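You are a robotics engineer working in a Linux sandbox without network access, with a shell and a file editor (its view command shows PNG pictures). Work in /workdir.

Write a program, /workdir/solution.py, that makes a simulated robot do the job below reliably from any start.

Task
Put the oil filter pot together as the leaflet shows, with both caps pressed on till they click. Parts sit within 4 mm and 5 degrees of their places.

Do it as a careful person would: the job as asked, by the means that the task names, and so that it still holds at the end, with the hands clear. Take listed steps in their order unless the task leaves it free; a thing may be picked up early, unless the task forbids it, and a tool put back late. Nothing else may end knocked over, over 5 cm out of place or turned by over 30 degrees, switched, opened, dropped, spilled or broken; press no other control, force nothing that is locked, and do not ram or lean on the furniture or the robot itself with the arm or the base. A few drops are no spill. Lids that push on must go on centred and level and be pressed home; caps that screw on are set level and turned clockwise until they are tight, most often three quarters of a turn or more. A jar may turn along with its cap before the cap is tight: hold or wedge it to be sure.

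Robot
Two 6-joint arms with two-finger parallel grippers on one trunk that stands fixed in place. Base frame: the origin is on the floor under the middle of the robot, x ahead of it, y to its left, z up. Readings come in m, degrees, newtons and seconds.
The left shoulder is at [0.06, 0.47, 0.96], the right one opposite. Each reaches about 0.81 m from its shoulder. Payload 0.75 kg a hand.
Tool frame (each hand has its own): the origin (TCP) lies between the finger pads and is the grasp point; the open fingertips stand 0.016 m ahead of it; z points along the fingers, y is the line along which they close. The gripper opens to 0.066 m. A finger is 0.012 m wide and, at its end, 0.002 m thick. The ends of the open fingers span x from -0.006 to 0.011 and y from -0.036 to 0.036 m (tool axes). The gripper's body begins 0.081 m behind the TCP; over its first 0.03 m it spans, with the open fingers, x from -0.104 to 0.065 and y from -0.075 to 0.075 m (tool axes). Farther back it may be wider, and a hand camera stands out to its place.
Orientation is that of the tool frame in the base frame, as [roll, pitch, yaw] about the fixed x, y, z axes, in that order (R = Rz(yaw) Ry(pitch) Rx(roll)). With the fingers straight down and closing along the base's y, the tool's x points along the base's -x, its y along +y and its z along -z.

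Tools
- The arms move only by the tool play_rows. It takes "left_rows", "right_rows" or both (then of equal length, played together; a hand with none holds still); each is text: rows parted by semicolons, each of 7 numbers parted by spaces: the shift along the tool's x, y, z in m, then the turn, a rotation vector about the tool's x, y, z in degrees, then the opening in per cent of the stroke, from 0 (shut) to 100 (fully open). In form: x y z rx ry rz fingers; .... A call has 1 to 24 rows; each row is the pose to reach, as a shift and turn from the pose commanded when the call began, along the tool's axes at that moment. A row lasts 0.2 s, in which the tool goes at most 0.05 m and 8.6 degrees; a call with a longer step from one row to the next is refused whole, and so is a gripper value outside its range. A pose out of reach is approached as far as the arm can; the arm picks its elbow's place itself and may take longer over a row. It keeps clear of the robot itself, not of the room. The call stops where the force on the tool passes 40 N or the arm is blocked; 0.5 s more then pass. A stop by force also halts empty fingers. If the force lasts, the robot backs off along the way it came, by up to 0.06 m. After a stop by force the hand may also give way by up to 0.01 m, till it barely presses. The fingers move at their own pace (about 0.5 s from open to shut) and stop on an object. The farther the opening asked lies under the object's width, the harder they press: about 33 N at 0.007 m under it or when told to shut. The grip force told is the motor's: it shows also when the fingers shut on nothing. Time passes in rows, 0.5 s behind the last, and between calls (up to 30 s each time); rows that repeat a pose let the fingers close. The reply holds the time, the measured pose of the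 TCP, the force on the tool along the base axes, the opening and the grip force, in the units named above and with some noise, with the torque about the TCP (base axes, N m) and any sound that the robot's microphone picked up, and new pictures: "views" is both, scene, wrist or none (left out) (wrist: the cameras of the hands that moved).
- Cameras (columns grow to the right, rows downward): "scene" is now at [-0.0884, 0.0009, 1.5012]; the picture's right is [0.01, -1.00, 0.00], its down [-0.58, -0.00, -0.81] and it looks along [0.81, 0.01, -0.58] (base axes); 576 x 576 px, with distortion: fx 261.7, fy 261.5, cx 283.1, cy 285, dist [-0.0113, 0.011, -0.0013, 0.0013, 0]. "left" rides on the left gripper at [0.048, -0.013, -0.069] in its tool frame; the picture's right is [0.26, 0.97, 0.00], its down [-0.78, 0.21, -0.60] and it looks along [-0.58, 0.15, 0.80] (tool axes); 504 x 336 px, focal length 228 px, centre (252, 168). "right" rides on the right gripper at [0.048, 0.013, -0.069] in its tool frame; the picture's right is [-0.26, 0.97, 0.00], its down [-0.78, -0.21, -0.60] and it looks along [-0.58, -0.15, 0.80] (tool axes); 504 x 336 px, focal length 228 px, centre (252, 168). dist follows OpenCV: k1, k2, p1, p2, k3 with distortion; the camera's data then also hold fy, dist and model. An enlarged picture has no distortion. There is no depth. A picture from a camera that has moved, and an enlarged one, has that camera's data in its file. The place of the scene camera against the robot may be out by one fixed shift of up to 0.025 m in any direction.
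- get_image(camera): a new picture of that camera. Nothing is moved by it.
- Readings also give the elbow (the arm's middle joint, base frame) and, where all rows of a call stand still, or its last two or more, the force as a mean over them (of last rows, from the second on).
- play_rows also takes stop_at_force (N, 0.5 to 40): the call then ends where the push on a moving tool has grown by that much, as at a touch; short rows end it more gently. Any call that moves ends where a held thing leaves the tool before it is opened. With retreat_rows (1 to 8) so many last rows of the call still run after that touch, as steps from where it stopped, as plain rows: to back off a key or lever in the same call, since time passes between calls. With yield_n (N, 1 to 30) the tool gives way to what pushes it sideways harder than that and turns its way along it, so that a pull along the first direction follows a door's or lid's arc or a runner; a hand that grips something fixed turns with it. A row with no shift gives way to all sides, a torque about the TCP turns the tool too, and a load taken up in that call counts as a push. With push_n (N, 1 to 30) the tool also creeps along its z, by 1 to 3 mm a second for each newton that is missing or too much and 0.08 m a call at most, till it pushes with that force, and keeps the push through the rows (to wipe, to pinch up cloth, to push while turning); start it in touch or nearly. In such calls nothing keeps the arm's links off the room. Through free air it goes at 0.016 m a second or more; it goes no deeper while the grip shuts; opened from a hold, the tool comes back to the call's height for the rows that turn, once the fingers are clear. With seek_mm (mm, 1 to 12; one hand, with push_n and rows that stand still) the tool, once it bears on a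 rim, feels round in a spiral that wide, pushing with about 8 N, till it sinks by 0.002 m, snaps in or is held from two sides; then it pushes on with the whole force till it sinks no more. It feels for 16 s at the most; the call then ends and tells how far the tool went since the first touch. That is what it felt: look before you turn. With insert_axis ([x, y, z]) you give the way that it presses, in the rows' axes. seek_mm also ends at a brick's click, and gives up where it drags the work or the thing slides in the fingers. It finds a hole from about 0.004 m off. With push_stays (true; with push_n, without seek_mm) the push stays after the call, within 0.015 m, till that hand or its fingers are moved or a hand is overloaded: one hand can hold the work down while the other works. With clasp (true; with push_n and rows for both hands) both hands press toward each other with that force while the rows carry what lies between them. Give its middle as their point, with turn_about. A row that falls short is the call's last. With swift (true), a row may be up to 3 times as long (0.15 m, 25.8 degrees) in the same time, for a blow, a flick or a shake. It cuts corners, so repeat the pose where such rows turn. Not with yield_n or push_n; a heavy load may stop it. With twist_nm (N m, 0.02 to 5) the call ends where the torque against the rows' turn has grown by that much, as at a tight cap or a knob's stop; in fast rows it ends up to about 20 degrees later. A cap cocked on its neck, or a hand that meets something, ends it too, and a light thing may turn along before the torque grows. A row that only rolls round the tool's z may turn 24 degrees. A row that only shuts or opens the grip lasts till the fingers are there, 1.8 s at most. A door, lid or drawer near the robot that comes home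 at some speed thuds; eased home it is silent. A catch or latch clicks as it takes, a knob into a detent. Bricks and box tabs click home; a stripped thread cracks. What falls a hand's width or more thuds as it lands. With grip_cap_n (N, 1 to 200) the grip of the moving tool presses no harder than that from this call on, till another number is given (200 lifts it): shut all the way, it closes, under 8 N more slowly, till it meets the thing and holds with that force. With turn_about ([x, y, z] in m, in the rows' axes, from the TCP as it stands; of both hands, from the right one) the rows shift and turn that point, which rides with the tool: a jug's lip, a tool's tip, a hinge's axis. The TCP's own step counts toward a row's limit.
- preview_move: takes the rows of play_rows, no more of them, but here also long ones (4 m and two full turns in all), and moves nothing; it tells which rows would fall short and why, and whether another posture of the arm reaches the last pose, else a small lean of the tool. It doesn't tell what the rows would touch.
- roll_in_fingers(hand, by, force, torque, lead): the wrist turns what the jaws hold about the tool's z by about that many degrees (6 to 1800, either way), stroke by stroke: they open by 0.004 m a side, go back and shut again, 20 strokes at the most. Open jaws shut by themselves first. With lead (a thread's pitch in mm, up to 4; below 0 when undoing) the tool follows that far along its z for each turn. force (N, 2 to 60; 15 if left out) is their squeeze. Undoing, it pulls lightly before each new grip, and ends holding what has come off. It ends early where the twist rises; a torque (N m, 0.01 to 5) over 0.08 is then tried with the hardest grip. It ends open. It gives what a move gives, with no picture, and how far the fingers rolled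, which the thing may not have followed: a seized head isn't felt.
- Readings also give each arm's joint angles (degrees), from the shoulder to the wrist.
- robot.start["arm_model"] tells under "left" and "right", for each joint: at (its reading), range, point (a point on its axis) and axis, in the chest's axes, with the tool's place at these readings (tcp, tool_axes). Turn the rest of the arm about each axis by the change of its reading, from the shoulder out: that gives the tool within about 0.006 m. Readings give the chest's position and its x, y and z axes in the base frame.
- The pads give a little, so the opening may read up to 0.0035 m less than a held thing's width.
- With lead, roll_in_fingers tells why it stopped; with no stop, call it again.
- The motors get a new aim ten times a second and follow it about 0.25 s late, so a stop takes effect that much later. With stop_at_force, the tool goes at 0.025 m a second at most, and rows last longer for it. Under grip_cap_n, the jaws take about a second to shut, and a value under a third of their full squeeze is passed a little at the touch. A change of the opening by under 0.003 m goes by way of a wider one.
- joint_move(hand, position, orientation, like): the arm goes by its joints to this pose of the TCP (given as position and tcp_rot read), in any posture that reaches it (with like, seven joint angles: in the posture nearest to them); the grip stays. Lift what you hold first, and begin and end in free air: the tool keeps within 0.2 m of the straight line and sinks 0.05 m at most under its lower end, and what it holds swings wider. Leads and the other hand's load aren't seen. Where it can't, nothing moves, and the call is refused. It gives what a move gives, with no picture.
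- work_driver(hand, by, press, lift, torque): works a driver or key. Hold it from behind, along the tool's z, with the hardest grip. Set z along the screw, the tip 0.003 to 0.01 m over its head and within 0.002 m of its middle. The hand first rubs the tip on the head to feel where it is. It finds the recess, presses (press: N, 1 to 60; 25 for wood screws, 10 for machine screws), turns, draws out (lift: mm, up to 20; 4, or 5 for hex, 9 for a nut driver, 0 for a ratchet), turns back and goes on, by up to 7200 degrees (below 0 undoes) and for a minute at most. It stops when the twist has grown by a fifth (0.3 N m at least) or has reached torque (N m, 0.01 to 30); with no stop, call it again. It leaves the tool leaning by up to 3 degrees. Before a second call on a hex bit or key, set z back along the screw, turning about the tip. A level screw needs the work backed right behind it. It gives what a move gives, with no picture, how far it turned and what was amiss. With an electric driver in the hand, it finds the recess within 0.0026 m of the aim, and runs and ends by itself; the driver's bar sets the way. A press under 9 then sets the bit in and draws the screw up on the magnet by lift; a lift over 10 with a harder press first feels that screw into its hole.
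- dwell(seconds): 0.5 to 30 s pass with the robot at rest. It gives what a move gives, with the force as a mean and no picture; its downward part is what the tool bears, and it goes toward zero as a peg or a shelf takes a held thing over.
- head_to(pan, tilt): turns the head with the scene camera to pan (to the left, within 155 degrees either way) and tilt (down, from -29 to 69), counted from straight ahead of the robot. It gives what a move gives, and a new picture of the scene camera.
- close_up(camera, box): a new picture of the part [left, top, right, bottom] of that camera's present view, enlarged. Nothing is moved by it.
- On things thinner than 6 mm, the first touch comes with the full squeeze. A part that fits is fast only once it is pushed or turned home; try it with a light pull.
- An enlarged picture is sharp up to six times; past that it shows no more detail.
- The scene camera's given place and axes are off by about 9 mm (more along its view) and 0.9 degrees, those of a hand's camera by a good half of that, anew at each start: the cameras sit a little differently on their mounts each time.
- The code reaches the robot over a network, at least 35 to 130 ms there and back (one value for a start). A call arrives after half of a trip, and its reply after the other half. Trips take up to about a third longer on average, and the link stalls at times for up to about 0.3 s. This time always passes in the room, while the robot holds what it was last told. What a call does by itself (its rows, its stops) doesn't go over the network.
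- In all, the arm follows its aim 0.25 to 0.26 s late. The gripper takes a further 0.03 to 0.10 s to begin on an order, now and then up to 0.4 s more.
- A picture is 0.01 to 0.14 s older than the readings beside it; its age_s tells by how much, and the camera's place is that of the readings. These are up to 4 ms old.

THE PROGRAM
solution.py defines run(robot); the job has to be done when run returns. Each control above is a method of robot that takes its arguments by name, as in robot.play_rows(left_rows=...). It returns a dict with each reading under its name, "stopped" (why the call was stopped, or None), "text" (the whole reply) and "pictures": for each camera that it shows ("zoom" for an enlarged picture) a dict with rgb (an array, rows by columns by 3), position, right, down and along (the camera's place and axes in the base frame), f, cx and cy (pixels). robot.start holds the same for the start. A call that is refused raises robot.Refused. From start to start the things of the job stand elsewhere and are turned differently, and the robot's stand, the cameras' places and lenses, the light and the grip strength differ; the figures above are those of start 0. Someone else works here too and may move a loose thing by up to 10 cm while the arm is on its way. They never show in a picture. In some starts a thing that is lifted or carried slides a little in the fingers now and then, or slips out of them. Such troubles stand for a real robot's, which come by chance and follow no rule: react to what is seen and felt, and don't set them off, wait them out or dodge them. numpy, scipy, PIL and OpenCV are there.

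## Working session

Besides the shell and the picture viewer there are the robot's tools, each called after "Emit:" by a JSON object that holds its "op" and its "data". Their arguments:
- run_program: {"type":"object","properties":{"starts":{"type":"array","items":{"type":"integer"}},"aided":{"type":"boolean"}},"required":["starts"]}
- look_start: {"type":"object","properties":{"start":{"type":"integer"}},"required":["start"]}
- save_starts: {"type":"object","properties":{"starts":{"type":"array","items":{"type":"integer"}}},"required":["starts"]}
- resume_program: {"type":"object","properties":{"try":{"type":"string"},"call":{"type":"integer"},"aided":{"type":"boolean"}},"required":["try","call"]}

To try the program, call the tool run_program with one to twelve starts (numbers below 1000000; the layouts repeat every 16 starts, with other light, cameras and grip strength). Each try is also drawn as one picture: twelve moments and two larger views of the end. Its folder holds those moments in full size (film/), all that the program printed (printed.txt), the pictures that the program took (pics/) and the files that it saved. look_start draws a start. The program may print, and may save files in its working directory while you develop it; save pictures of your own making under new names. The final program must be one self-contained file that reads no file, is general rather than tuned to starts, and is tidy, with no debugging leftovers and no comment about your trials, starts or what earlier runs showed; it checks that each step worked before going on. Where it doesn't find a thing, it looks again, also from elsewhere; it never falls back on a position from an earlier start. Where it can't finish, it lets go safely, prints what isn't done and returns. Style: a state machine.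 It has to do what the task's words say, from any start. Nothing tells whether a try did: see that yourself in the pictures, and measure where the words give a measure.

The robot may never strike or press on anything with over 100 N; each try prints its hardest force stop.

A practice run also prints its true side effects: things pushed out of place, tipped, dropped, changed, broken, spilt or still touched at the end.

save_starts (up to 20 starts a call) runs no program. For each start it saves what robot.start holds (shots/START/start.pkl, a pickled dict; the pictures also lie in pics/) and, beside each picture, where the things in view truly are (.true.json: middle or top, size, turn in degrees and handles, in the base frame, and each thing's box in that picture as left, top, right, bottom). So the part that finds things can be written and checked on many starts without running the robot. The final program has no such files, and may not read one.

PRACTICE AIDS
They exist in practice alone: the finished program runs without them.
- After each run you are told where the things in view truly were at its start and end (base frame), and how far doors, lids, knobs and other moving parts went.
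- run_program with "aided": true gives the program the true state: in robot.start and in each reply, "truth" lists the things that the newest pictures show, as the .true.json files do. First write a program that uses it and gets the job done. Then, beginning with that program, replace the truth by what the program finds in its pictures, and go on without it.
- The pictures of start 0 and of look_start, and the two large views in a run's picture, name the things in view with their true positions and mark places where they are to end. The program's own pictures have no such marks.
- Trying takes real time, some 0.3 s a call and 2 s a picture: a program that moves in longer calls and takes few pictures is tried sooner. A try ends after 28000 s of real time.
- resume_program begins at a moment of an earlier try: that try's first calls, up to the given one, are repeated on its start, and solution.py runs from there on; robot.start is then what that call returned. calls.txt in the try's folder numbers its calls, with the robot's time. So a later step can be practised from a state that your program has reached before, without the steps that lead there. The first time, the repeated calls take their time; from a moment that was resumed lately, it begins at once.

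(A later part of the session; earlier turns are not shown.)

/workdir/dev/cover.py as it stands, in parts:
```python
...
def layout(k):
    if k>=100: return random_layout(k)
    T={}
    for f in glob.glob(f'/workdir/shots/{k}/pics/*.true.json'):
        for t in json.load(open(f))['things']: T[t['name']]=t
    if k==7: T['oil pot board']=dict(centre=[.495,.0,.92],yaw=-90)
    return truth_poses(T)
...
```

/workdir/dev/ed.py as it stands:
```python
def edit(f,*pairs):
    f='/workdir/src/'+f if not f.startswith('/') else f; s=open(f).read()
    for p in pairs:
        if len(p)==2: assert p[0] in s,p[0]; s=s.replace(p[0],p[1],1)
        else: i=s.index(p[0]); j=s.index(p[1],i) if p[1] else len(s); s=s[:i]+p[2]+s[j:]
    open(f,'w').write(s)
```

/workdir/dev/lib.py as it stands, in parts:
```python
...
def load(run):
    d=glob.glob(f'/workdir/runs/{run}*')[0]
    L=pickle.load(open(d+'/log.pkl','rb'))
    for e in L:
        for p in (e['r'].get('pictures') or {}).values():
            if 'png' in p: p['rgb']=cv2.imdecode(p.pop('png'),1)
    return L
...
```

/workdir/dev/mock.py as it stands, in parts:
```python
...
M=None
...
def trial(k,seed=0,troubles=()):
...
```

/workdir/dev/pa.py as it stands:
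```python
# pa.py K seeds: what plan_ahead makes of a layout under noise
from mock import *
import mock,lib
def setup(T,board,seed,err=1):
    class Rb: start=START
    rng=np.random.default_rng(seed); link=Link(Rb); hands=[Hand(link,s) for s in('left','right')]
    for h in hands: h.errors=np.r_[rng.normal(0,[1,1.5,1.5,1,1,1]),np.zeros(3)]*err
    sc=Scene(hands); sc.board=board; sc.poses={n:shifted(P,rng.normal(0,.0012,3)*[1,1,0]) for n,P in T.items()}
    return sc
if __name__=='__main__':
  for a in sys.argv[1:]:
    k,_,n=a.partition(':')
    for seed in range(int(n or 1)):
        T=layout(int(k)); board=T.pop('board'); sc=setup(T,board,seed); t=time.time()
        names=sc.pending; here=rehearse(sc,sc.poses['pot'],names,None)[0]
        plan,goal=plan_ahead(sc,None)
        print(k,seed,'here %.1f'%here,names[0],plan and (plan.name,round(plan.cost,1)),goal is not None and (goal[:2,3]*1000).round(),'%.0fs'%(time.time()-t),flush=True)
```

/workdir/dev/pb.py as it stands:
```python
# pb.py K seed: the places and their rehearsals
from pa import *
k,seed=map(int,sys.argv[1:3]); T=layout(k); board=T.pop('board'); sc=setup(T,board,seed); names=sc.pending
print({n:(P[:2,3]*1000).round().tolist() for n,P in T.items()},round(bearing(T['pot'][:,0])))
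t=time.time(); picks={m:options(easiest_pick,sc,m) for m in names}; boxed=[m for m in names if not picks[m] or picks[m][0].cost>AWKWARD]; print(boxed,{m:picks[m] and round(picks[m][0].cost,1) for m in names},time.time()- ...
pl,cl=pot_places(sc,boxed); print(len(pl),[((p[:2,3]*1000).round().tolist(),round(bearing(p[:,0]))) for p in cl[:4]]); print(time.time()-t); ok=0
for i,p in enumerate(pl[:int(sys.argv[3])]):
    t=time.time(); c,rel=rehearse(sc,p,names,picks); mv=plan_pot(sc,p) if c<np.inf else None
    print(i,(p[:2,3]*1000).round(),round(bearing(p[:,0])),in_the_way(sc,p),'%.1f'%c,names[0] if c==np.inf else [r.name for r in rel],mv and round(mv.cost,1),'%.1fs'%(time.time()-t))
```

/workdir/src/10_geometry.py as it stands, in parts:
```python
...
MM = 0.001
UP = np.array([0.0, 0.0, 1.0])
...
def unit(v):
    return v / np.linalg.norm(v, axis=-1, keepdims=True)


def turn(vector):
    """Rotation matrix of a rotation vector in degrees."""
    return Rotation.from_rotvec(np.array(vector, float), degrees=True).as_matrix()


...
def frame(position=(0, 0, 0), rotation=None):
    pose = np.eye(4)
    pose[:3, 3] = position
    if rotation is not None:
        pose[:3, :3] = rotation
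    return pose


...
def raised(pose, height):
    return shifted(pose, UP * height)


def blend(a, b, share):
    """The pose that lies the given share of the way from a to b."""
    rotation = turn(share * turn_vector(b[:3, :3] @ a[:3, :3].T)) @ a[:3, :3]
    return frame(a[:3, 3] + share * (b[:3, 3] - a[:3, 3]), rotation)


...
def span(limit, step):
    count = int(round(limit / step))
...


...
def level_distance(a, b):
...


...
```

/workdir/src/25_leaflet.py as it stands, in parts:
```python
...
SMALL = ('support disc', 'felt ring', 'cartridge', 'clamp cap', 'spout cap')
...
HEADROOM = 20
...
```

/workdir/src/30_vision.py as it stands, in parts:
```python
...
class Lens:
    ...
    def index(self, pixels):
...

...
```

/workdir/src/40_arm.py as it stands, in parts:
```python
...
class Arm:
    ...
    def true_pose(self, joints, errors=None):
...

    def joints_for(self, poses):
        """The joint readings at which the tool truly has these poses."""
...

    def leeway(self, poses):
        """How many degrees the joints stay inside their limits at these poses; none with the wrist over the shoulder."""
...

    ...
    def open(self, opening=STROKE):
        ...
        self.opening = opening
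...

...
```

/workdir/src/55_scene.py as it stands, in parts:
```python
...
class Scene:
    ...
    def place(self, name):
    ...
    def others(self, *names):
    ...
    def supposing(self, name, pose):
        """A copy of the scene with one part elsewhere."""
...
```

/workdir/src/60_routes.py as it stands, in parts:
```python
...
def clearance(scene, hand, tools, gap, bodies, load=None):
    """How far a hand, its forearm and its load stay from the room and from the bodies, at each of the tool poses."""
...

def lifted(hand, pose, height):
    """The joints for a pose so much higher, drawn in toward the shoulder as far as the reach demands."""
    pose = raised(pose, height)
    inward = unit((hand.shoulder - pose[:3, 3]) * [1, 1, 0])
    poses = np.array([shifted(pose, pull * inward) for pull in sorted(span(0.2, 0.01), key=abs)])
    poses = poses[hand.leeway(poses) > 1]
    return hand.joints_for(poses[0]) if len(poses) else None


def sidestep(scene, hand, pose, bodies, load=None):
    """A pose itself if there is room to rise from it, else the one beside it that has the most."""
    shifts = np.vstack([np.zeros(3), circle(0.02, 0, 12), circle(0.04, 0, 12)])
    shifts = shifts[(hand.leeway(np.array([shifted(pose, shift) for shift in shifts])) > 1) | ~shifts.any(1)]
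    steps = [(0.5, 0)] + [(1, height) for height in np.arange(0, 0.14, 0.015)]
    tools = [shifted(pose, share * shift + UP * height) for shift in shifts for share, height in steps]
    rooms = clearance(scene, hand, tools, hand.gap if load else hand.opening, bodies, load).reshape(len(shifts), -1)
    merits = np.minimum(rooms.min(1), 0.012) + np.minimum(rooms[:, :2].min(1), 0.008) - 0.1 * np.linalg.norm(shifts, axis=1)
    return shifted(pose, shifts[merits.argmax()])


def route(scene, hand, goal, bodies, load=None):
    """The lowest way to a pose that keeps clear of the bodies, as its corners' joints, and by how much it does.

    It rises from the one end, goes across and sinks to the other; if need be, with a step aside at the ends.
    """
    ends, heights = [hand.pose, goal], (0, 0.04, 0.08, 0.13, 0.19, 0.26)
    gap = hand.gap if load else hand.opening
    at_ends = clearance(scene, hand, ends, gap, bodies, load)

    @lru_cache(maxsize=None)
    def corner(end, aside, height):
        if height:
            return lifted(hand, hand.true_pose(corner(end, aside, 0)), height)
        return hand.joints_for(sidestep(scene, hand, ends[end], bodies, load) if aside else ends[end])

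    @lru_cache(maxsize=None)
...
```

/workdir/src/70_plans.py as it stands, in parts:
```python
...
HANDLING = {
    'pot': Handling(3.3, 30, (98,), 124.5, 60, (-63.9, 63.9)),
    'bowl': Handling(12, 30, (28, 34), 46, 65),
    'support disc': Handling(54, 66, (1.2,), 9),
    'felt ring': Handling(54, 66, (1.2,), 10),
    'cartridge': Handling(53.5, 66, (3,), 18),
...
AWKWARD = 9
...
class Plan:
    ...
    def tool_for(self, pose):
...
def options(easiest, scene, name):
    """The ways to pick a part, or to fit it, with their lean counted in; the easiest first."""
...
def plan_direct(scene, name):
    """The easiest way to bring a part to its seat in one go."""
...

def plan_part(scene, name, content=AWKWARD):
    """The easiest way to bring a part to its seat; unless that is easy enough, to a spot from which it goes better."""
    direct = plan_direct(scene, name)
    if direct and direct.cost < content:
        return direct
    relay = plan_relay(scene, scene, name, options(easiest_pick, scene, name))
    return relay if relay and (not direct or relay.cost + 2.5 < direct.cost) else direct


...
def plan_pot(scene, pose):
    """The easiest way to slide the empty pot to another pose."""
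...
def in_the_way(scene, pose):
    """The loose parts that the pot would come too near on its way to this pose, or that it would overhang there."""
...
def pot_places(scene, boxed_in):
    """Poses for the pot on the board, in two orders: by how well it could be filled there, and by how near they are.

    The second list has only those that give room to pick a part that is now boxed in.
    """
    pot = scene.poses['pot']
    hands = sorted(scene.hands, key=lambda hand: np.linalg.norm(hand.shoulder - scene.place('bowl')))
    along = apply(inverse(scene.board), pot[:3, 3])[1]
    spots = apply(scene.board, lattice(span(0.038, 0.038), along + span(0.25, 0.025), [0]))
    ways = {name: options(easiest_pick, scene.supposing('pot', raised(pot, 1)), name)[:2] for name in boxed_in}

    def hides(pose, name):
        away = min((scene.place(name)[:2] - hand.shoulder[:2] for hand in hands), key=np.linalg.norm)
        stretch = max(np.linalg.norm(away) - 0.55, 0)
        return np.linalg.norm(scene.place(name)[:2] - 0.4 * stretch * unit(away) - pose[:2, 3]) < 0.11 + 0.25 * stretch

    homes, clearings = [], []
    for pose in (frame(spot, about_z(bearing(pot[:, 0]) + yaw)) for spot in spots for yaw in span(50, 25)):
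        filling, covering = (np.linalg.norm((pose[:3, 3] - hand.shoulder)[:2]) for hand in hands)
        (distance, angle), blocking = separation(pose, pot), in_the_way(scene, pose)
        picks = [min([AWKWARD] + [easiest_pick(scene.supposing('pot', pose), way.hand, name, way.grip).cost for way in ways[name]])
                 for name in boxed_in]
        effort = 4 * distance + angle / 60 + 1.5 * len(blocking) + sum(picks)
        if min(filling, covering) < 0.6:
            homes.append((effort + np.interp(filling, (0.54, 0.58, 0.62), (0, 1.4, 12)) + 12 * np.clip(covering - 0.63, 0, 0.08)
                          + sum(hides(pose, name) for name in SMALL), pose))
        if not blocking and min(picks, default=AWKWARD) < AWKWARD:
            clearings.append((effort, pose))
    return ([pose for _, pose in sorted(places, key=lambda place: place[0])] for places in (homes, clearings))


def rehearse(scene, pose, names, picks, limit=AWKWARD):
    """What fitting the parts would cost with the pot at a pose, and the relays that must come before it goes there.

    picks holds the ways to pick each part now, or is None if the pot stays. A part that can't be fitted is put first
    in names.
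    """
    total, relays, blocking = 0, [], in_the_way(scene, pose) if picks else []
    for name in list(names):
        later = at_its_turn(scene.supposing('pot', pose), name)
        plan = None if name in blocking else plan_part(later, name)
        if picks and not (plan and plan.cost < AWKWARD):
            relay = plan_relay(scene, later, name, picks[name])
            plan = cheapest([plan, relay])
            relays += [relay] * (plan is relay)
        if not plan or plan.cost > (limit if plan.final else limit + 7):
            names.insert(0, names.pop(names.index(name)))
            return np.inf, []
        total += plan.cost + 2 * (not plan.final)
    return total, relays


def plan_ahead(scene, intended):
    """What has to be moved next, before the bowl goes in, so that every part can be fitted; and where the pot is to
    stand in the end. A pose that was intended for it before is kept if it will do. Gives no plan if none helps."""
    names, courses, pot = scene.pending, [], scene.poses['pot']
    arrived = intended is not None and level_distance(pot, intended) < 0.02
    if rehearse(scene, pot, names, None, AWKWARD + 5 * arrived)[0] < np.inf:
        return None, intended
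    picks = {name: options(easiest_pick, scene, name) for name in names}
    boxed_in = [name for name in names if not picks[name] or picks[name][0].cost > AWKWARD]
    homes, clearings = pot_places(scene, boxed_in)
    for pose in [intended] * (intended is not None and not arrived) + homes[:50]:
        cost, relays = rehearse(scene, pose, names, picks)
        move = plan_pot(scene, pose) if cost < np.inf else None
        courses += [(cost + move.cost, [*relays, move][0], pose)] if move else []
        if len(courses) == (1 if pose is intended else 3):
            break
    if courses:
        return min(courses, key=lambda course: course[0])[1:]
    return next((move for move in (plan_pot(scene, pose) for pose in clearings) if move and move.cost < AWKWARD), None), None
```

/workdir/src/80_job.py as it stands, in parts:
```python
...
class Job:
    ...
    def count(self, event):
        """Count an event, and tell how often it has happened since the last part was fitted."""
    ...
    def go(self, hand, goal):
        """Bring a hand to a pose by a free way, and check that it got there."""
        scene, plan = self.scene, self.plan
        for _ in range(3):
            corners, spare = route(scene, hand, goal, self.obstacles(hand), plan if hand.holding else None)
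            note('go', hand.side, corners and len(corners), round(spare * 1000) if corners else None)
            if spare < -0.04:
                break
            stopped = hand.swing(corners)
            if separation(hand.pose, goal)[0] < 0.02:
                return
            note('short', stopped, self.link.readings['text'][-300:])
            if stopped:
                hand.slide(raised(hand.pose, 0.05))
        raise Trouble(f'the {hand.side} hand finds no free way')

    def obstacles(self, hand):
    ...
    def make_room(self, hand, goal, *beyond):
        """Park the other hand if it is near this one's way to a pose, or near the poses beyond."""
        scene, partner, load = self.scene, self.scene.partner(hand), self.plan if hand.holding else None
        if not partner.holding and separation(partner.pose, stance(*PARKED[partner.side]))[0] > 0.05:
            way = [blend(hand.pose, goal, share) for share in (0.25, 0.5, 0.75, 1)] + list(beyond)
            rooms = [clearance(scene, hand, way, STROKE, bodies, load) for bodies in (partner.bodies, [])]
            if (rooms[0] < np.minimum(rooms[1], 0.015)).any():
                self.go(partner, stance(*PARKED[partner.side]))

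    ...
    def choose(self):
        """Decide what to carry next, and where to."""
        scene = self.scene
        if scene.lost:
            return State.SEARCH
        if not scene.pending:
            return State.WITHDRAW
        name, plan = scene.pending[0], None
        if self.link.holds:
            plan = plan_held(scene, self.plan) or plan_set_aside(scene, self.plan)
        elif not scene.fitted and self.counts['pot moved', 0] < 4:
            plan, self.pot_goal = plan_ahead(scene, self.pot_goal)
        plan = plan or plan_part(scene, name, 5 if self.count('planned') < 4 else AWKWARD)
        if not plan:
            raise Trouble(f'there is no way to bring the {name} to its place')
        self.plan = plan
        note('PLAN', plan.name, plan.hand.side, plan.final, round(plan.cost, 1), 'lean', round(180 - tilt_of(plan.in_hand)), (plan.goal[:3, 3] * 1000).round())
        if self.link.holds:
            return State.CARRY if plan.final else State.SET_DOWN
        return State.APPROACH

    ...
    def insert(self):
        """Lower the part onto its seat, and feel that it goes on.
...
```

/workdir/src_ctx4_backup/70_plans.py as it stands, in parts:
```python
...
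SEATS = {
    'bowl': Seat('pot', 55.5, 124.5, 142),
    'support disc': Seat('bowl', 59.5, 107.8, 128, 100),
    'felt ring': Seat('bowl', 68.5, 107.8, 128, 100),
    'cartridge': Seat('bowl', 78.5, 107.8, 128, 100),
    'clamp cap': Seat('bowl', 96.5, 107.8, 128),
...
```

```bash
cd /workdir/dev; export OMP_NUM_THREADS=1 OPENBLAS_NUM_THREADS=1; grep -n "PLAN" /tmp/mock13_0.txt | head -16; awk '/PLAN strainer/{c++} c==1||c==2' /tmp/mock13_0.txt | head -60 | cut -c1-150; python3 pb.py 130 0 25; grep -B6 -A3 "MOCK touch" /tmp/mock105_0.txt | head -30
```

```text
10:12 PLAN support disc left False 5.0 lean 5 [605. 520. 926.]
21:24 PLAN felt ring left False 8.5 lean 30 [605. 200. 926.]
32:37 PLAN cartridge left False 8.8 lean 5 [605. 440. 926.]
43:48 PLAN spout cap left False 5.6 lean 10 [545. 480. 926.]
54:60 PLAN pot left False 0.4 lean 10 [507. 380. 926.]
75:74 PLAN bowl left True 0.3 lean 0 [507. 380. 982.]
107:89 PLAN support disc left True 3.4 lean 5 [ 507.  381. 1013.]
132:104 PLAN felt ring left True 4.9 lean 25 [ 507.  381. 1025.]
157:118 PLAN cartridge left True 6.8 lean 30 [ 507.  381. 1026.]
182:131 PLAN clamp cap left False 5.7 lean 40 [505. 220. 926.]
193:143 PLAN clamp cap left True 0.7 lean 0 [ 507.  380. 1023.]
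226:162 PLAN strainer right False 4.7 lean 30 [505.   0. 926.]
237:173 PLAN strainer left True 2.2 lean 30 [ 508.  380. 1040.]
273:189 PLAN strainer left True 2.2 lean 30 [ 507.  381. 1040.]
308:204 PLAN strainer left True 2.2 lean 30 [ 507.  381. 1039.]
343:220 PLAN strainer left True 2.2 lean 30 [ 507.  380. 1040.]
162 PLAN strainer right False 4.7 lean 30 [505.   0. 926.]
162 == APPROACH 62
162 go right 1 21
163 closely right strainer [-0.8 -1.8  0.2  0.   0. ]
163 == GRASP 63
167 down False [ 0.  -0.1  2.6] 0.012400000000000001 True
167 lift [12. 29.]
168 == SET_DOWN 63
168 go right 1 7
171 set down False [-0.   0.1  0.2] 0.012400000000000001
173 == CHOOSE 63
173 PLAN strainer left True 2.2 lean 30 [ 508.  380. 1040.]
173 == APPROACH 63
173 go right 1 19
174 go left 2 5
175 closely left strainer [ 0.5 -0.3  0.7  0.   0. ]
175 == GRASP 63
179 down False [-0.1  0.1  0.2] 0.012400000000000001 True
179 lift [13. 30.]
180 == CARRY 63
180 go left 2 2
181 face right -0.86 0.0
181 == ALIGN 63
181    left strainer sup 0.85 0.70 seen 0.50 [-0.2 -0.4 -0.3  0.   0. ]
181    left bowl sup 0.00 0.00 seen 0.00 [-0.4  0.7 -0.   0.   0. ]
181    right strainer sup 0.00 0.00 seen 0.00 [-0.3  0.5 -0.7  0.   0. ]
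181    right bowl sup 0.00 0.00 seen 0.00 [-0.4  0.7 -0.   0.   0. ]
181 measured [0] [30.1 -5.7  0. ] 160.1 0.1
181 == CHOOSE 63
181 == SEARCH 63
181 search pot right -0.85 0.0 [0.56 0.37 1.06]
181 search pot right -0.85 0.0 [0.56 0.37 1.06]
181 search pot right -0.85 0.0 [0.56 0.37 1.06]
181 search pot right -0.85 0.0 [0.56 0.37 1.06]
181 search pot right -0.85 0.0 [0.56 0.37 1.06]
181 search pot right -0.85 0.0 [0.56 0.37 1.06]
181 == SET_DOWN 63
181 go left 3 -1
185 set down True [-0.1  0.1  0.7] 0.012400000000000001
187 == CHOOSE 64
187 == SEARCH 64
187 search pot left 0.67 0.77 [0.56 0.37 1.06]
187 go left 2 5
188 closely left bowl [-0.9  1.   1.1  0.   0. ]
188 face left 0.53 0.86
188 go left 1 21
189 == CHOOSE 65
{'pot': [503.0, 72.0], 'bowl': [488.0, 463.0], 'strainer': [483.0, -142.0], 'lid': [437.0, -334.0], 'support disc': [574.0, 335.0], 'cartridge': [416.0, 236.0], 'felt ring': [522.0, 271.0], 'clamp cap': [607.0, 287.0], 'spout cap': [604.0, 12.0]} 90
['spout cap'] {'bowl': 0.3, 'support disc': 1.0, 'felt ring': 1.1, 'cartridge': 1.3, 'clamp cap': 2.4, 'strainer': 0.6, 'lid': 0.7, 'spout cap': []} 2.7616074085235596
255 []
7.3751540184021
0 [450.  97.] 90 [] inf spout cap None 1.9s
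1 [450.  72.] 90 [] inf spout cap None 0.3s
2 [450.  97.] 65 [] inf spout cap None 0.3s
3 [450.  97.] 115 [] inf spout cap None 0.4s
4 [488. 122.] 90 [] inf spout cap None 0.3s
5 [450. 122.] 65 [] inf spout cap None 0.2s
6 [450.  47.] 90 [] inf spout cap None 0.3s
7 [450.  72.] 65 [] inf spout cap None 0.2s
8 [450.  72.] 115 [] inf spout cap None 0.4s
9 [450.  97.] 140 [] inf spout cap None 0.4s
10 [450.  97.] 40 [] inf spout cap None 0.2s
11 [488. 122.] 65 [] inf spout cap None 0.3s
12 [488.  97.] 90 [] inf spout cap None 0.4s
13 [450. 122.] 140 [] inf spout cap None 0.5s
14 [450. 122.] 40 [] inf spout cap None 0.3s
15 [489. 147.] 40 [] inf spout cap None 0.2s
16 [450.  47.] 65 [] inf spout cap None 0.2s
17 [450.  47.] 115 [] inf spout cap None 0.4s
18 [450.  72.] 140 [] inf spout cap None 0.4s
19 [450.  72.] 40 [] inf spout cap None 0.2s
20 [488. 122.] 40 [] inf spout cap None 0.2s
21 [488. 122.] 140 [] inf spout cap None 0.3s
22 [488.  97.] 65 [] inf spout cap None 0.2s
23 [488.  97.] 115 [] inf spout cap None 0.4s
24 [450.  47.] 140 [] inf spout cap None 0.3s
83 closely left strainer [-0.7 -2.  -0.3  0.   0. ]
83 == GRASP 6
87 down False [ 0.  -0.   2.2] 0.012400000000000001 True
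87 lift [ 8. 14.]
88 == CARRY 6
88 go left 3 -31
89    MOCK touch -0.1 CARRY
89    MOCK touch -2.7 CARRY
90 face right 0.49 0.83
90 go right 1 21
91 == ALIGN 7
```

```bash
cd /workdir/dev; cat > /tmp/e.py <<'E'
import sys; sys.path.insert(0,'/workdir/dev')
from ed import edit
edit('70_plans.py',
('''    """Poses for the pot on the board, in two orders: by how well it could be filled there, and by how near they are.

    The second list has only those that give room to pick a part that is now boxed in.
    """''','''    """Poses for the pot on the board, in three lists with the most promising first: where one hand can fill it while
    the other looks on, where it gives room to pick a part that is now boxed in, and where one hand fills it alone."""'''),
("    homes, clearings = [], []\n","    central, clearings, remote = lists = [], [], []\n"),
("        if min(filling, covering) < 0.6:\n","    return ([pose","""        bother = np.interp(filling, (0.54, 0.58, 0.62), (0, 1.4, 12)) + 12 * np.clip(covering - 0.63, 0, 0.08) \\
            + sum(hides(pose, name) for name in SMALL)
        if min(filling, covering) < 0.6:
            (central if max(filling, covering) < 0.85 and filling < 0.6 else remote).append((effort + bother, pose))
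        if min(picks, default=AWKWARD) < AWKWARD:
            clearings.append((effort, pose))
"""),
("    return ([pose for _, pose in sorted(places, key=lambda place: place[0])] for places in (homes, clearings))","    return [[pose for _, pose in sorted(places, key=lambda place: place[0])[:40]] for places in lists]"),
("def plan_ahead(scene, intended):","ZZZZ",""))
E
python3 - <<'E'
s=open('/workdir/src/70_plans.py').read()
i=s.index('def plan_ahead(scene, intended):')
s=s[:i]+'''def plan_ahead(scene, intended):
    """What has to be moved next, before the bowl goes in, so that every part can be fitted; and where the pot is to
    stand in the end. A pose that was intended for it before is kept if it will do. Gives no plan if none helps."""
    names, pot = scene.pending, scene.poses['pot']
    arrived = intended is not None and level_distance(pot, intended) < 0.02
    if rehearse(scene, pot, names, None, AWKWARD + 5 * arrived)[0] < np.inf:
        return None, intended
    picks = {name: options(easiest_pick, scene, name) for name in names}
    central, clearings, remote = pot_places(scene, [name for name in names if not picks[name] or picks[name][0].cost > AWKWARD])
    for places in ([intended] * (intended is not None and not arrived), central, clearings, remote):
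        courses, passing = [], places is clearings
        for pose in places:
            cost, relays = rehearse(scene, pose, in_the_way(scene, pose) if passing else names, picks)
            move = plan_pot(scene, pose) if cost < np.inf else None
            if move and move.cost < AWKWARD + 3:
                courses.append((cost + move.cost, [*relays, move][0], None if passing else pose))
            if len(courses) == (1 if passing else 3):
                break
        if courses:
            return min(courses, key=lambda course: course[0])[1:]
    return None, None
ZZZZ'''
open('/workdir/src/70_plans.py','w').write(s)
E
sed -i 's/^("def plan_ahead(scene, intended):","ZZZZ",""))/("ZZZZ",""))/' /tmp/e.py; cat >> /tmp/e.py <<'E'
edit('60_routes.py',
("def lifted(hand, pose, height):","def sidestep(",'''def lifted(hand, pose, height):
    """The joints for a pose so much higher, drawn in toward the shoulder and leaning out as far as the reach demands."""
    pose = raised(pose, height)
    inward = unit((hand.shoulder - pose[:3, 3]) * [1, 1, 0])
    poses = np.array([frame(pose[:3, 3] + pull * inward, turn(np.cross(UP, inward) * lean) @ pose[:3, :3])
                      for pull in sorted(span(0.2, 0.01), key=abs) for lean in (0, np.clip(600 * pull, 0, 15))])
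    poses = poses[hand.leeway(poses) > 1]
    return hand.joints_for(poses[0]) if len(poses) else None


'''))
E
python3 /tmp/e.py; tail -5 ../src/70_plans.py; export OMP_NUM_THREADS=1 OPENBLAS_NUM_THREADS=1; (python3 mock.py 13 105 110 3 139 > /tmp/m1.txt 2>&1 &  python3 mock.py 0 10 6 15 136 > /tmp/m2.txt 2>&1; wait); cat /tmp/m1.txt /tmp/m2.txt | cut -c1-220; for k in 0 10 13; do grep "PLAN.*False" /tmp/mock${k}_0.txt; echo; done
```

```text
            if len(courses) == (1 if passing else 3):
                break
        if courses:
            return min(courses, key=lambda course: course[0])[1:]
    return None, None
13 0 {} OK sim 402s calls 208 pics 69 cpu 109 worst 3.2 ('GRASP', 'clamp cap', 41) searches 2
105 0 {} OK sim 292s calls 147 pics 60 cpu 19 worst 3.6 ('RELEASE', 'felt ring', 50) searches 0
110 0 {} FAIL Trouble: the left hand finds no free way.
Not done: strainer, lid, spout cap not in place.
 sim 197s calls 97 pics 38 cpu 16 worst 2.0 ('RELEASE', 'felt ring', 51) searches 0
3 0 {} OK sim 306s calls 149 pics 61 cpu 19 worst 4.0 ('PRESS', 'spout cap', 141) searches 0
139 0 {} OK sim 392s calls 192 pics 65 cpu 68 worst 3.0 ('RELEASE', 'felt ring', 78) searches 1
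0 0 {} OK sim 403s calls 200 pics 65 cpu 123 worst 1.0 ('RELEASE', 'felt ring', 91) searches 1
10 0 {} OK sim 402s calls 198 pics 67 cpu 92 worst 3.6 ('PRESS', 'spout cap', 192) searches 1
6 0 {} OK sim 288s calls 146 pics 61 cpu 21 worst 4.2 ('PRESS', 'spout cap', 138) searches 0
15 0 {} OK sim 355s calls 175 pics 65 cpu 61 worst 3.7 ('RELEASE', 'felt ring', 76) searches 1
136 0 {} FAIL Trouble: there is no way to bring the bowl to its place.
Not done: bowl, support disc, felt ring, cartridge, clamp cap, strainer, lid, spout cap not in place.
 sim 47s calls 15 pics 13 cpu 257 worst 40.0 ('SURVEY', None, 3) searches 0
12 PLAN support disc left False 6.6 lean 0 [535. 310. 926.]
24 PLAN cartridge left False 15.7 lean 50 [ 435. -110.  926.]
36 PLAN pot left False 6.0 lean 40 [457. 220. 926.]
124 PLAN strainer right False 3.2 lean 20 [455. -10. 926.]
151 PLAN lid right False 4.1 lean 30 [455.  30. 926.]

12 PLAN support disc left False 4.9 lean 0 [430. 413. 926.]
23 PLAN cartridge left False 4.9 lean 0 [550. 413. 926.]
34 PLAN pot left False 1.1 lean 20 [452. 243. 926.]
121 PLAN strainer right False 3.2 lean 20 [450.  -7. 926.]
148 PLAN lid right False 4.0 lean 25 [450.  -7. 926.]

12 PLAN strainer right False 5.7 lean 25 [ 585. -160.  926.]
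23 PLAN pot left False 5.4 lean 40 [507. -20. 926.]
36 PLAN clamp cap left False 5.9 lean 40 [485. 440. 926.]
48 PLAN pot left False 5.4 lean 40 [507. 203. 926.]
133 PLAN strainer right False 4.7 lean 30 [505.   0. 926.]
160 PLAN lid right False 5.8 lean 25 [505. -40. 926.]
```

```bash
cd /workdir/dev; cat > /tmp/e.py <<'E'
import sys; sys.path.insert(0,'/workdir/dev')
from ed import edit
edit('70_plans.py',
("""            relays += [relay] * (plan is relay)
""","""            if relay and plan is relay:
                scene, relays = scene.supposing(name, relay.goal), [*relays, relay]
"""))
E
python3 /tmp/e.py; sed -i 's/pl,cl=pot_places(sc,boxed);/L=pot_places(sc,boxed); cl=L[1]; pl=L[int(sys.argv[4]) if len(sys.argv)>4 else 0];/' pb.py; export OMP_NUM_THREADS=1 OPENBLAS_NUM_THREADS=1; python3 pb.py 0 0 8 > /tmp/o1 & python3 pb.py 136 0 25 > /tmp/o2; wait; cat /tmp/o1 /tmp/o2; tail -22 /tmp/mock110_0.txt
```

```text
{'pot': [510.0, -30.0], 'bowl': [512.0, 418.0], 'support disc': [463.0, 207.0], 'felt ring': [605.0, 266.0], 'cartridge': [426.0, 288.0], 'clamp cap': [622.0, 96.0], 'strainer': [487.0, -264.0], 'lid': [532.0, -431.0], 'spout cap': [383.0, 111.0]} 90
['clamp cap'] {'bowl': 0.3, 'support disc': 1.0, 'felt ring': 3.0, 'cartridge': 1.3, 'clamp cap': 9.6, 'strainer': 0.6, 'lid': 0.7, 'spout cap': 1.0} 2.5307095050811768
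40 [([457.0, -55.0], 90), ([457.0, -30.0], 90), ([495.0, -55.0], 115), ([495.0, -80.0], 115)]
9.667316198348999
0 [457. 220.] 90 ['support disc', 'cartridge'] inf cartridge None 1.9s
1 [457. 220.] 65 ['support disc', 'cartridge'] 47.3 ['cartridge', 'support disc'] 6.0 5.4s
2 [457. 220.] 40 ['support disc', 'cartridge'] inf support disc None 1.4s
3 [457.  45.] 90 [] 50.6 ['clamp cap'] 4.2 2.6s
4 [457.  45.] 65 [] 50.5 ['clamp cap'] 4.7 2.5s
5 [457.  45.] 115 [] 50.5 ['clamp cap'] 4.2 2.7s
6 [495.  95.] 65 [] 54.9 ['clamp cap'] 6.0 3.7s
7 [457.  45.] 40 [] 50.7 ['clamp cap'] 5.8 2.4s
{'pot': [553.0, -36.0], 'bowl': [545.0, 425.0], 'strainer': [503.0, -266.0], 'lid': [559.0, -438.0], 'spout cap': [550.0, 276.0], 'clamp cap': [604.0, 284.0], 'cartridge': [468.0, 103.0], 'support disc': [452.0, 23.0], 'felt ring': [623.0, 183.0]} 90
[] {'bowl': 0.3, 'support disc': 2.0, 'felt ring': 2.2, 'cartridge': 1.4, 'clamp cap': 1.1, 'strainer': 0.6, 'lid': 0.7, 'spout cap': 0.6} 2.2517082691192627
40 []
5.069713592529297
0 [501. 164.] 90 ['support disc', 'cartridge'] inf cartridge None 2.0s
1 [501. 164.] 115 ['support disc', 'cartridge'] inf support disc None 0.9s
2 [501. 164.] 40 ['support disc', 'cartridge'] inf cartridge None 0.8s
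3 [501. 164.] 140 ['support disc', 'cartridge'] inf support disc None 0.7s
4 [501. 189.] 90 ['support disc', 'cartridge'] inf support disc None 0.3s
5 [501. 139.] 90 ['support disc', 'cartridge'] inf cartridge None 0.6s
6 [501. 189.] 115 ['support disc', 'cartridge'] inf support disc None 0.6s
7 [501. 214.] 90 ['support disc', 'cartridge', 'spout cap'] inf support disc None 0.3s
8 [501. 139.] 65 ['support disc', 'cartridge'] inf cartridge None 0.6s
9 [501. 139.] 115 ['support disc', 'cartridge'] inf support disc None 0.6s
10 [501. 114.] 90 ['support disc', 'cartridge'] 53.2 ['support disc', 'cartridge'] 19.2 2.9s
11 [501.  89.] 90 ['support disc', 'cartridge'] 57.6 ['support disc', 'cartridge'] 19.2 4.8s
12 [501. 164.] 65 ['support disc', 'cartridge', 'spout cap'] inf cartridge None 1.0s
13 [501. 189.] 40 ['support disc', 'cartridge'] inf support disc None 1.0s
14 [501. 189.] 140 ['support disc', 'cartridge'] inf cartridge None 1.0s
15 [501. 214.] 65 ['support disc', 'cartridge', 'spout cap'] inf support disc None 1.0s
16 [501. 214.] 115 ['support disc', 'cartridge', 'spout cap'] inf cartridge None 0.7s
17 [501. 139.] 40 ['support disc', 'cartridge'] inf support disc None 0.8s
18 [501. 139.] 140 ['support disc', 'cartridge'] inf cartridge None 0.6s
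19 [501. 114.] 65 ['support disc', 'cartridge'] 63.8 ['cartridge', 'support disc', 'felt ring'] 19.2 4.7s
20 [501. 114.] 115 ['support disc', 'cartridge'] 51.5 ['cartridge', 'support disc'] 19.2 3.5s
21 [501.  89.] 65 ['support disc', 'cartridge'] inf strainer None 4.8s
22 [501.  89.] 115 ['support disc', 'cartridge'] 54.2 ['cartridge', 'support disc'] 19.2 3.3s
23 [501. 214.] 140 ['support disc', 'cartridge', 'spout cap'] inf support disc None 2.6s
24 [501. 114.] 140 ['support disc', 'cartridge'] 51.0 ['support disc', 'cartridge'] 19.2 2.6s
80 == RELEASE 10
82 == INSPECT 10
83    left clamp cap sup 0.85 0.70 seen 0.70 [-0.3  0.5 -1.   0.   0. ]
83    left bowl sup 0.85 0.70 seen 0.46 [-0.2  0.5 -0.7  0.   0. ]
83 measured [0, 1] [ 0.2 -0.   0. ] 96.7 0.0
83 SITS clamp cap True True
83 == CHOOSE 10
83 PLAN strainer left True 4.5 lean 45 [ 495.   89. 1040.]
83 == APPROACH 10
83 go left 2 -12
84 closely left strainer [-0.7 -1.1  0.3  0.   0. ]
84 == GRASP 12
88 down False [ 0.  -0.1  2.6] 0.012400000000000001 True
88 lift [12. 15.]
89 == CARRY 12
89 go left 3 -46
89 == GIVE_UP 14
89 go left 1 3
92 set down True [-0.   0.1  0.3] 0.012400000000000001
94 == WITHDRAW 14
94 go left 4 -8
96 go right 1 21
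```

```bash
cd /workdir/dev; cat > /tmp/e.py <<'E'
import sys; sys.path.insert(0,'/workdir/dev')
from ed import edit
edit('70_plans.py',
("            if move and move.cost < AWKWARD + 3:\n","            if move and (move.cost < AWKWARD or not passing):\n"),
('''def plan_part(scene, name, content=AWKWARD):
    """The easiest way to bring a part to its seat; unless that is easy enough, to a spot from which it goes better."""
    direct = plan_direct(scene, name)
''','''def plan_part(scene, name, content=AWKWARD, thorough=False):
    """The easiest way to bring a part to its seat; unless that is easy enough, to a spot from which it goes better.

    If thorough, the room along the whole way counts, not only that at its ends.
    """
    direct = plan_direct(scene, name)
    if direct and thorough:
        above = (SEATS[name].entry + HEADROOM) * MM - (direct.goal - scene.poses['pot'])[2, 3]
        ends = [raised(direct.tool_for(direct.start), 0.02), raised(direct.tool_for(direct.goal), above)]
        spare = route(scene, direct.hand, ends, HANDLING[name].width * MM, scene.others(name), direct)[1]
        direct.cost += np.interp(spare, (-0.04, -0.012), (12, 0))
'''))
edit('60_routes.py',
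("def sidestep(scene, hand, pose, bodies, load=None):","def sidestep(scene, hand, pose, gap, bodies, load):"),
("tools, hand.gap if load else hand.opening, bodies, load).reshape","tools, gap, bodies, load).reshape"),
('''def route(scene, hand, goal, bodies, load=None):
    """The lowest way to a pose that keeps''','''def route(scene, hand, ends, gap, bodies, load):
    """The lowest way between two poses that keeps'''),
('''    ends, heights = [hand.pose, goal], (0, 0.04, 0.08, 0.13, 0.19, 0.26)
    gap = hand.gap if load else hand.opening
''','''    heights = 0, 0.04, 0.08, 0.13, 0.19, 0.26
'''),
("sidestep(scene, hand, ends[end], bodies, load)","sidestep(scene, hand, ends[end], gap, bodies, load)"))
edit('80_job.py',
("""        scene, plan = self.scene, self.plan
        for _ in range(3):
            corners, spare = route(scene, hand, goal, self.obstacles(hand), plan if hand.holding else None)
""","""        gap, load = (hand.gap, self.plan) if hand.holding else (hand.opening, None)
        for _ in range(3):
            corners, spare = route(self.scene, hand, [hand.pose, goal], gap, self.obstacles(hand), load)
"""),
("5 if self.count('planned') < 4 else AWKWARD)","5 if self.count('planned') < 4 else AWKWARD, True)"))
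E
python3 /tmp/e.py; export OMP_NUM_THREADS=1 OPENBLAS_NUM_THREADS=1; (python3 mock.py 110 105 3 6 0 > /tmp/m1.txt 2>&1 &  python3 mock.py 136 > /tmp/m2.txt 2>&1; wait); cat /tmp/m1.txt /tmp/m2.txt | cut -c1-220; for k in 110 105 3 6 0; do grep "PLAN.*False\|PLAN strainer\|PLAN lid\| go .* -[0-9][0-9]" /tmp/mock${k}_0.txt; echo; done
```

```text
110 0 {} FAIL Trouble: the left hand finds no free way.
Not done: strainer, lid, spout cap not in place.
 sim 197s calls 97 pics 38 cpu 22 worst 2.0 ('RELEASE', 'felt ring', 51) searches 0
105 0 {} OK sim 292s calls 147 pics 60 cpu 21 worst 3.6 ('RELEASE', 'felt ring', 50) searches 0
3 0 {} OK sim 306s calls 149 pics 61 cpu 26 worst 4.0 ('PRESS', 'spout cap', 141) searches 0
6 0 {} OK sim 288s calls 146 pics 61 cpu 21 worst 4.2 ('PRESS', 'spout cap', 138) searches 0
0 0 {} OK sim 409s calls 205 pics 71 cpu 78 worst 2.7 ('GRASP', 'spout cap', 187) searches 1
136 0 {} OK sim 389s calls 197 pics 67 cpu 86 worst -0.4 ('GRASP', 'lid', 165) searches 1
83 PLAN strainer left True 4.5 lean 45 [ 495.   89. 1040.]
83 go left 2 -12
89 go left 3 -46

81 PLAN strainer left True 4.9 lean 40 [ 468.  114. 1040.]
88 go left 5 -16
97 PLAN lid right False 3.6 lean 5 [413. -66. 926.]
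110 PLAN lid left True 2.4 lean 30 [ 467.  113. 1049.]

81 PLAN strainer left True 3.8 lean 40 [ 460.  121. 1040.]
87 go left 3 -13
96 PLAN lid right False 3.5 lean 5 [405. -60. 926.]
108 PLAN lid left True 2.3 lean 30 [ 460.  121. 1049.]

83 PLAN strainer left True 4.5 lean 40 [ 467.  124. 1040.]
89 go left 3 -13
97 PLAN lid right False 3.5 lean 10 [415. -57. 926.]
108 PLAN lid left True 2.3 lean 30 [ 466.  123. 1049.]

12 PLAN support disc left False 6.8 lean 0 [555. 310. 926.]
24 PLAN cartridge left False 6.8 lean 0 [435. 330. 926.]
35 PLAN pot left False 6.0 lean 40 [457. 220. 926.]
125 PLAN strainer right False 3.2 lean 20 [455. -10. 926.]
136 PLAN strainer left True 1.7 lean 25 [ 457.  219. 1040.]
152 PLAN lid right False 4.1 lean 30 [455.  30. 926.]
163 PLAN lid left True 1.4 lean 20 [ 457.  219. 1049.]
```

```bash
cd /workdir/dev; export OMP_NUM_THREADS=1 OPENBLAS_NUM_THREADS=1; cat > /tmp/t.py <<'E'
import sys; sys.path.insert(0,'/workdir/dev')
from mock import *
import mock,lib
old=lib.route
def route(scene,hand,ends,gap,bodies,load):
    r=old(scene,hand,ends,gap,bodies,load)
    if load and load.name=='strainer':
        print(mock.M.state,round(r[1]*1000),[(e[:3,3]*1000).round() for e in ends],(clearance(scene,hand,ends,gap,bodies,load)*1000).round(),[round(float(hand.leeway(e))) for e in ends])
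        way=[hand.joints_for(ends[0])]+r[0]
        for a,b in zip(way,way[1:]):
            T=[hand.true_pose(j) for j in np.linspace(a,b,8)]
            print('    ',(T[-1][:3,3]*1000).round(),b.round(),(clearance(scene,hand,T,gap,bodies,load)*1000).round(),(clearance(scene,hand,T,gap,bodies)*1000).round())
    return r
lib.route=route
trial(int(sys.argv[1]))
print({n:(P[:2,3]*1000).round().tolist() for n,P in layout(int(sys.argv[1])).items()})
E
python3 /tmp/t.py 110; python3 /tmp/t.py 6
```

```text
110 0 {} FAIL CHOOSE -6 [array([ 444., -100.,  973.]), array([ 495.,   95., 1100.])] [14. 21.] [11, 23]
     [ 427.  -75. 1163.] [ 63.  33.  40. -30.  56.  41.] [14. 14. 13. 19. 35. 40. 40. 40.] [17. 34. 40. 40. 40. 40. 40. 40.]
     [ 495.   95. 1140.] [ 29.  30.  42.  38.  83. -55.] [40. 40. 40. 40. 34. 34. 40. 40.] [40. 40. 40. 40. 40. 40. 40. 40.]
     [ 495.   95. 1100.] [ 29.  27.  54.  39.  75. -61.] [40. 40. 40. 40. 38. 33. 27. 21.] [40. 40. 40. 40. 40. 40. 40. 40.]
CARRY -46 [array([ 443., -100.,  981.]), array([ 472.,  115., 1115.])] [15. 32.] [9, 31]
     [ 437.  -92. 1021.] [ 63.  45.  38. -26.  59.  38.] [15. 14. 13. 12. 11. 10.  9.  5.] [18. 21. 21. 15. 12. 13.  9.  5.]
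     [ 434.  147. 1305.] [ 25.  17.  35.  42.  88. -53.] [ 5. -3.  5. 39. 40. 40. 40. 40.] [ 5.  5. 24. 40. 40. 40. 40. 40.]
     [ 472.  115. 1115.] [ 28.  21.  62.  39.  74. -63.] [40. 40. 40. 40. 40. 40. 40. 32.] [40. 40. 40. 40. 40. 40. 40. 40.]
Trouble: the left hand finds no free way.
GIVE_UP 3 [array([ 443., -100.,  981.]), array([445., -94., 980.])] [15.  8.] [9, 12]
     [445. -94. 980.] [ 62.  47.  44. -28.  53.  42.] [15. 14. 13. 12. 11. 10.  9.  8.] [18. 19. 20. 21. 21. 21. 20. 20.]
Not done: strainer, lid, spout cap not in place.
 sim 197s calls 97 pics 38 cpu 10 worst 2.0 ('RELEASE', 'felt ring', 51) searches 0
{'pot': [495.0, 89.0], 'bowl': [403.0, 547.0], 'strainer': [448.0, -104.0], 'lid': [406.0, -273.0], 'felt ring': [540.0, 436.0], 'spout cap': [477.0, 210.0], 'clamp cap': [574.0, 330.0], 'support disc': [348.0, 122.0], 'cartridge': [440.0, 418.0], 'board': [450.0, 123.0]}
6 0 {} OK sim 288s calls 146 pics 61 cpu 10 worst 4.2 ('PRESS', 'spout cap', 138) searches 0
{'pot': [467.0, 124.0], 'bowl': [400.0, 531.0], 'support disc': [355.0, 51.0], 'felt ring': [535.0, 396.0], 'cartridge': [527.0, 531.0], 'clamp cap': [560.0, 322.0], 'strainer': [457.0, -94.0], 'lid': [461.0, -266.0], 'spout cap': [376.0, 379.0], 'board': [452.0, 124.0]}
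```

```bash
cd /workdir/dev; cat > /tmp/e.py <<'E'
import sys; sys.path.insert(0,'/workdir/dev')
from ed import edit
edit('80_job.py',
("""            way = [blend(hand.pose, goal, share) for share in (0.25, 0.5, 0.75, 1)] + list(beyond)
""","""            way = [raised(blend(hand.pose, goal, share), rise) for share in (0.1, 0.3, 0.5, 0.75) for rise in (0, 0.1)]
            way += [goal, *beyond]
"""))
E
python3 /tmp/e.py; export OMP_NUM_THREADS=1 OPENBLAS_NUM_THREADS=1; (timeout 560 python3 mock.py 110 105 3 6 9 11 12 15 $(seq 140 2 170) > /tmp/m1.txt 2>&1 &  timeout 560 python3 mock.py 1 2 4 5 7 8 14 $(seq 141 2 170) > /tmp/m2.txt 2>&1; wait); cat /tmp/m1.txt /tmp/m2.txt | cut -c1-220; grep " go .* -[0-9][0-9]" $(find /tmp -maxdepth 1 -name 'mock*_0.txt' -mmin -10)
```

```text
110 0 {} OK sim 294s calls 149 pics 63 cpu 13 worst 2.0 ('RELEASE', 'felt ring', 51) searches 0
105 0 {} OK sim 292s calls 145 pics 58 cpu 9 worst 3.6 ('RELEASE', 'felt ring', 50) searches 0
3 0 {} OK sim 308s calls 150 pics 61 cpu 12 worst 4.3 ('PRESS', 'spout cap', 143) searches 0
6 0 {} OK sim 286s calls 143 pics 59 cpu 9 worst 4.1 ('INSERT', 'spout cap', 134) searches 0
9 0 {} OK sim 358s calls 172 pics 67 cpu 23 worst 3.4 ('PRESS', 'spout cap', 165) searches 1
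11 0 {} OK sim 321s calls 156 pics 59 cpu 11 worst 3.7 ('GRASP', 'felt ring', 47) searches 0
12 0 {} OK sim 277s calls 138 pics 62 cpu 8 worst 2.8 ('PRESS', 'spout cap', 131) searches 0
15 0 {} OK sim 367s calls 179 pics 65 cpu 33 worst 3.7 ('RELEASE', 'felt ring', 76) searches 1
140 0 {} OK sim 303s calls 147 pics 58 cpu 11 worst 1.5 ('GRASP', 'support disc', 30) searches 0
142 0 {} OK sim 339s calls 165 pics 62 cpu 20 worst 3.6 ('RELEASE', 'cartridge', 94) searches 1
144 0 {} OK sim 342s calls 173 pics 62 cpu 17 worst -0.5 ('GRASP', 'clamp cap', 74) searches 0
146 0 {} OK sim 339s calls 178 pics 65 cpu 30 worst 2.6 ('RELEASE', 'support disc', 60) searches 1
148 0 {} OK sim 360s calls 169 pics 61 cpu 16 worst -0.5 ('GRASP', 'felt ring', 47) searches 0
150 0 {} OK sim 318s calls 154 pics 70 cpu 17 worst 4.2 ('PRESS', 'spout cap', 149) searches 1
152 0 {} OK sim 430s calls 215 pics 69 cpu 44 worst 1.5 ('GRASP', 'spout cap', 203) searches 1
154 0 {} OK sim 265s calls 133 pics 64 cpu 8 worst 4.2 ('PRESS', 'spout cap', 127) searches 0
156 0 {} OK sim 414s calls 219 pics 68 cpu 54 worst 2.5 ('RELEASE', 'support disc', 87) searches 1
158 0 {} OK sim 359s calls 170 pics 61 cpu 17 worst 2.0 ('INSERT', 'clamp cap', 82) searches 0
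160 0 {} OK sim 283s calls 139 pics 58 cpu 8 worst 3.0 ('INSERT', 'clamp cap', 81) searches 0
162 0 {} OK sim 312s calls 158 pics 63 cpu 22 worst 2.5 ('RELEASE', 'cartridge', 90) searches 1
164 0 {} OK sim 332s calls 165 pics 64 cpu 22 worst 3.5 ('RELEASE', 'cartridge', 89) searches 1
166 0 {} OK sim 325s calls 160 pics 68 cpu 18 worst 2.5 ('RELEASE', 'cartridge', 76) searches 1
168 0 {} OK sim 282s calls 146 pics 69 cpu 9 worst 2.7 ('RELEASE', 'felt ring', 50) searches 0
170 0 {} OK sim 315s calls 158 pics 64 cpu 16 worst 4.7 ('INSERT', 'spout cap', 150) searches 1
1 0 {} OK sim 317s calls 155 pics 66 cpu 16 worst 3.4 ('INSERT', 'spout cap', 147) searches 1
2 0 {} OK sim 287s calls 140 pics 59 cpu 10 worst 4.2 ('PRESS', 'spout cap', 133) searches 0
4 0 {} OK sim 372s calls 189 pics 65 cpu 33 worst 3.2 ('GRASP', 'support disc', 58) searches 1
5 0 {} OK sim 313s calls 153 pics 64 cpu 14 worst 2.9 ('RELEASE', 'support disc', 51) searches 1
7 0 {} OK sim 324s calls 153 pics 63 cpu 17 worst 3.1 ('PRESS', 'spout cap', 145) searches 1
8 0 {} OK sim 321s calls 157 pics 74 cpu 16 worst 3.2 ('RELEASE', 'felt ring', 63) searches 1
14 0 {} OK sim 295s calls 146 pics 64 cpu 16 worst 3.6 ('RELEASE', 'support disc', 50) searches 1
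141 0 {} OK sim 289s calls 145 pics 60 cpu 10 worst 3.9 ('GRASP', 'support disc', 31) searches 0
143 0 {} OK sim 375s calls 194 pics 67 cpu 35 worst 3.8 ('PRESS', 'spout cap', 189) searches 1
145 0 {} OK sim 359s calls 175 pics 63 cpu 33 worst 3.4 ('PRESS', 'spout cap', 170) searches 1
147 0 {} OK sim 321s calls 155 pics 61 cpu 10 worst 3.5 ('RELEASE', 'felt ring', 54) searches 0
149 0 {} OK sim 321s calls 155 pics 67 cpu 16 worst 4.0 ('RELEASE', 'felt ring', 66) searches 1
151 0 {} OK sim 322s calls 151 pics 66 cpu 17 worst 3.6 ('RELEASE', 'cartridge', 81) searches 2
153 0 {} OK sim 277s calls 141 pics 58 cpu 9 worst 3.9 ('PRESS', 'spout cap', 134) searches 0
155 0 {} OK sim 346s calls 165 pics 64 cpu 29 worst 3.3 ('GRASP', 'support disc', 57) searches 1
157 0 {} OK sim 282s calls 139 pics 62 cpu 9 worst 2.7 ('RELEASE', 'felt ring', 53) searches 0
159 0 {} OK sim 347s calls 177 pics 63 cpu 27 worst 2.5 ('RELEASE', 'cartridge', 80) searches 1
161 0 {} OK sim 330s calls 171 pics 68 cpu 25 worst 2.9 ('RELEASE', 'cartridge', 77) searches 1
163 0 {} OK sim 312s calls 152 pics 60 cpu 11 worst 3.2 ('PRESS', 'spout cap', 146) searches 0
165 0 {} OK sim 273s calls 137 pics 67 cpu 8 worst 3.8 ('RELEASE', 'felt ring', 49) searches 0
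167 0 {} FAIL Trouble: there is no way to bring the bowl to its place.
Not done: bowl, support disc, felt ring, cartridge, clamp cap, strainer, lid, spout cap not in place.
 sim 47s calls 15 pics 13 cpu 17 worst 40.0 ('SURVEY', None, 3) searches 0
169 0 {} FAIL Trouble: there is no way to bring the support disc to its place.
Not done: support disc, felt ring, cartridge, clamp cap, strainer, lid, spout cap not in place.
 sim 74s calls 27 pics 20 cpu 15 worst 10.2 ('RELEASE', 'bowl', 23) searches 0
```

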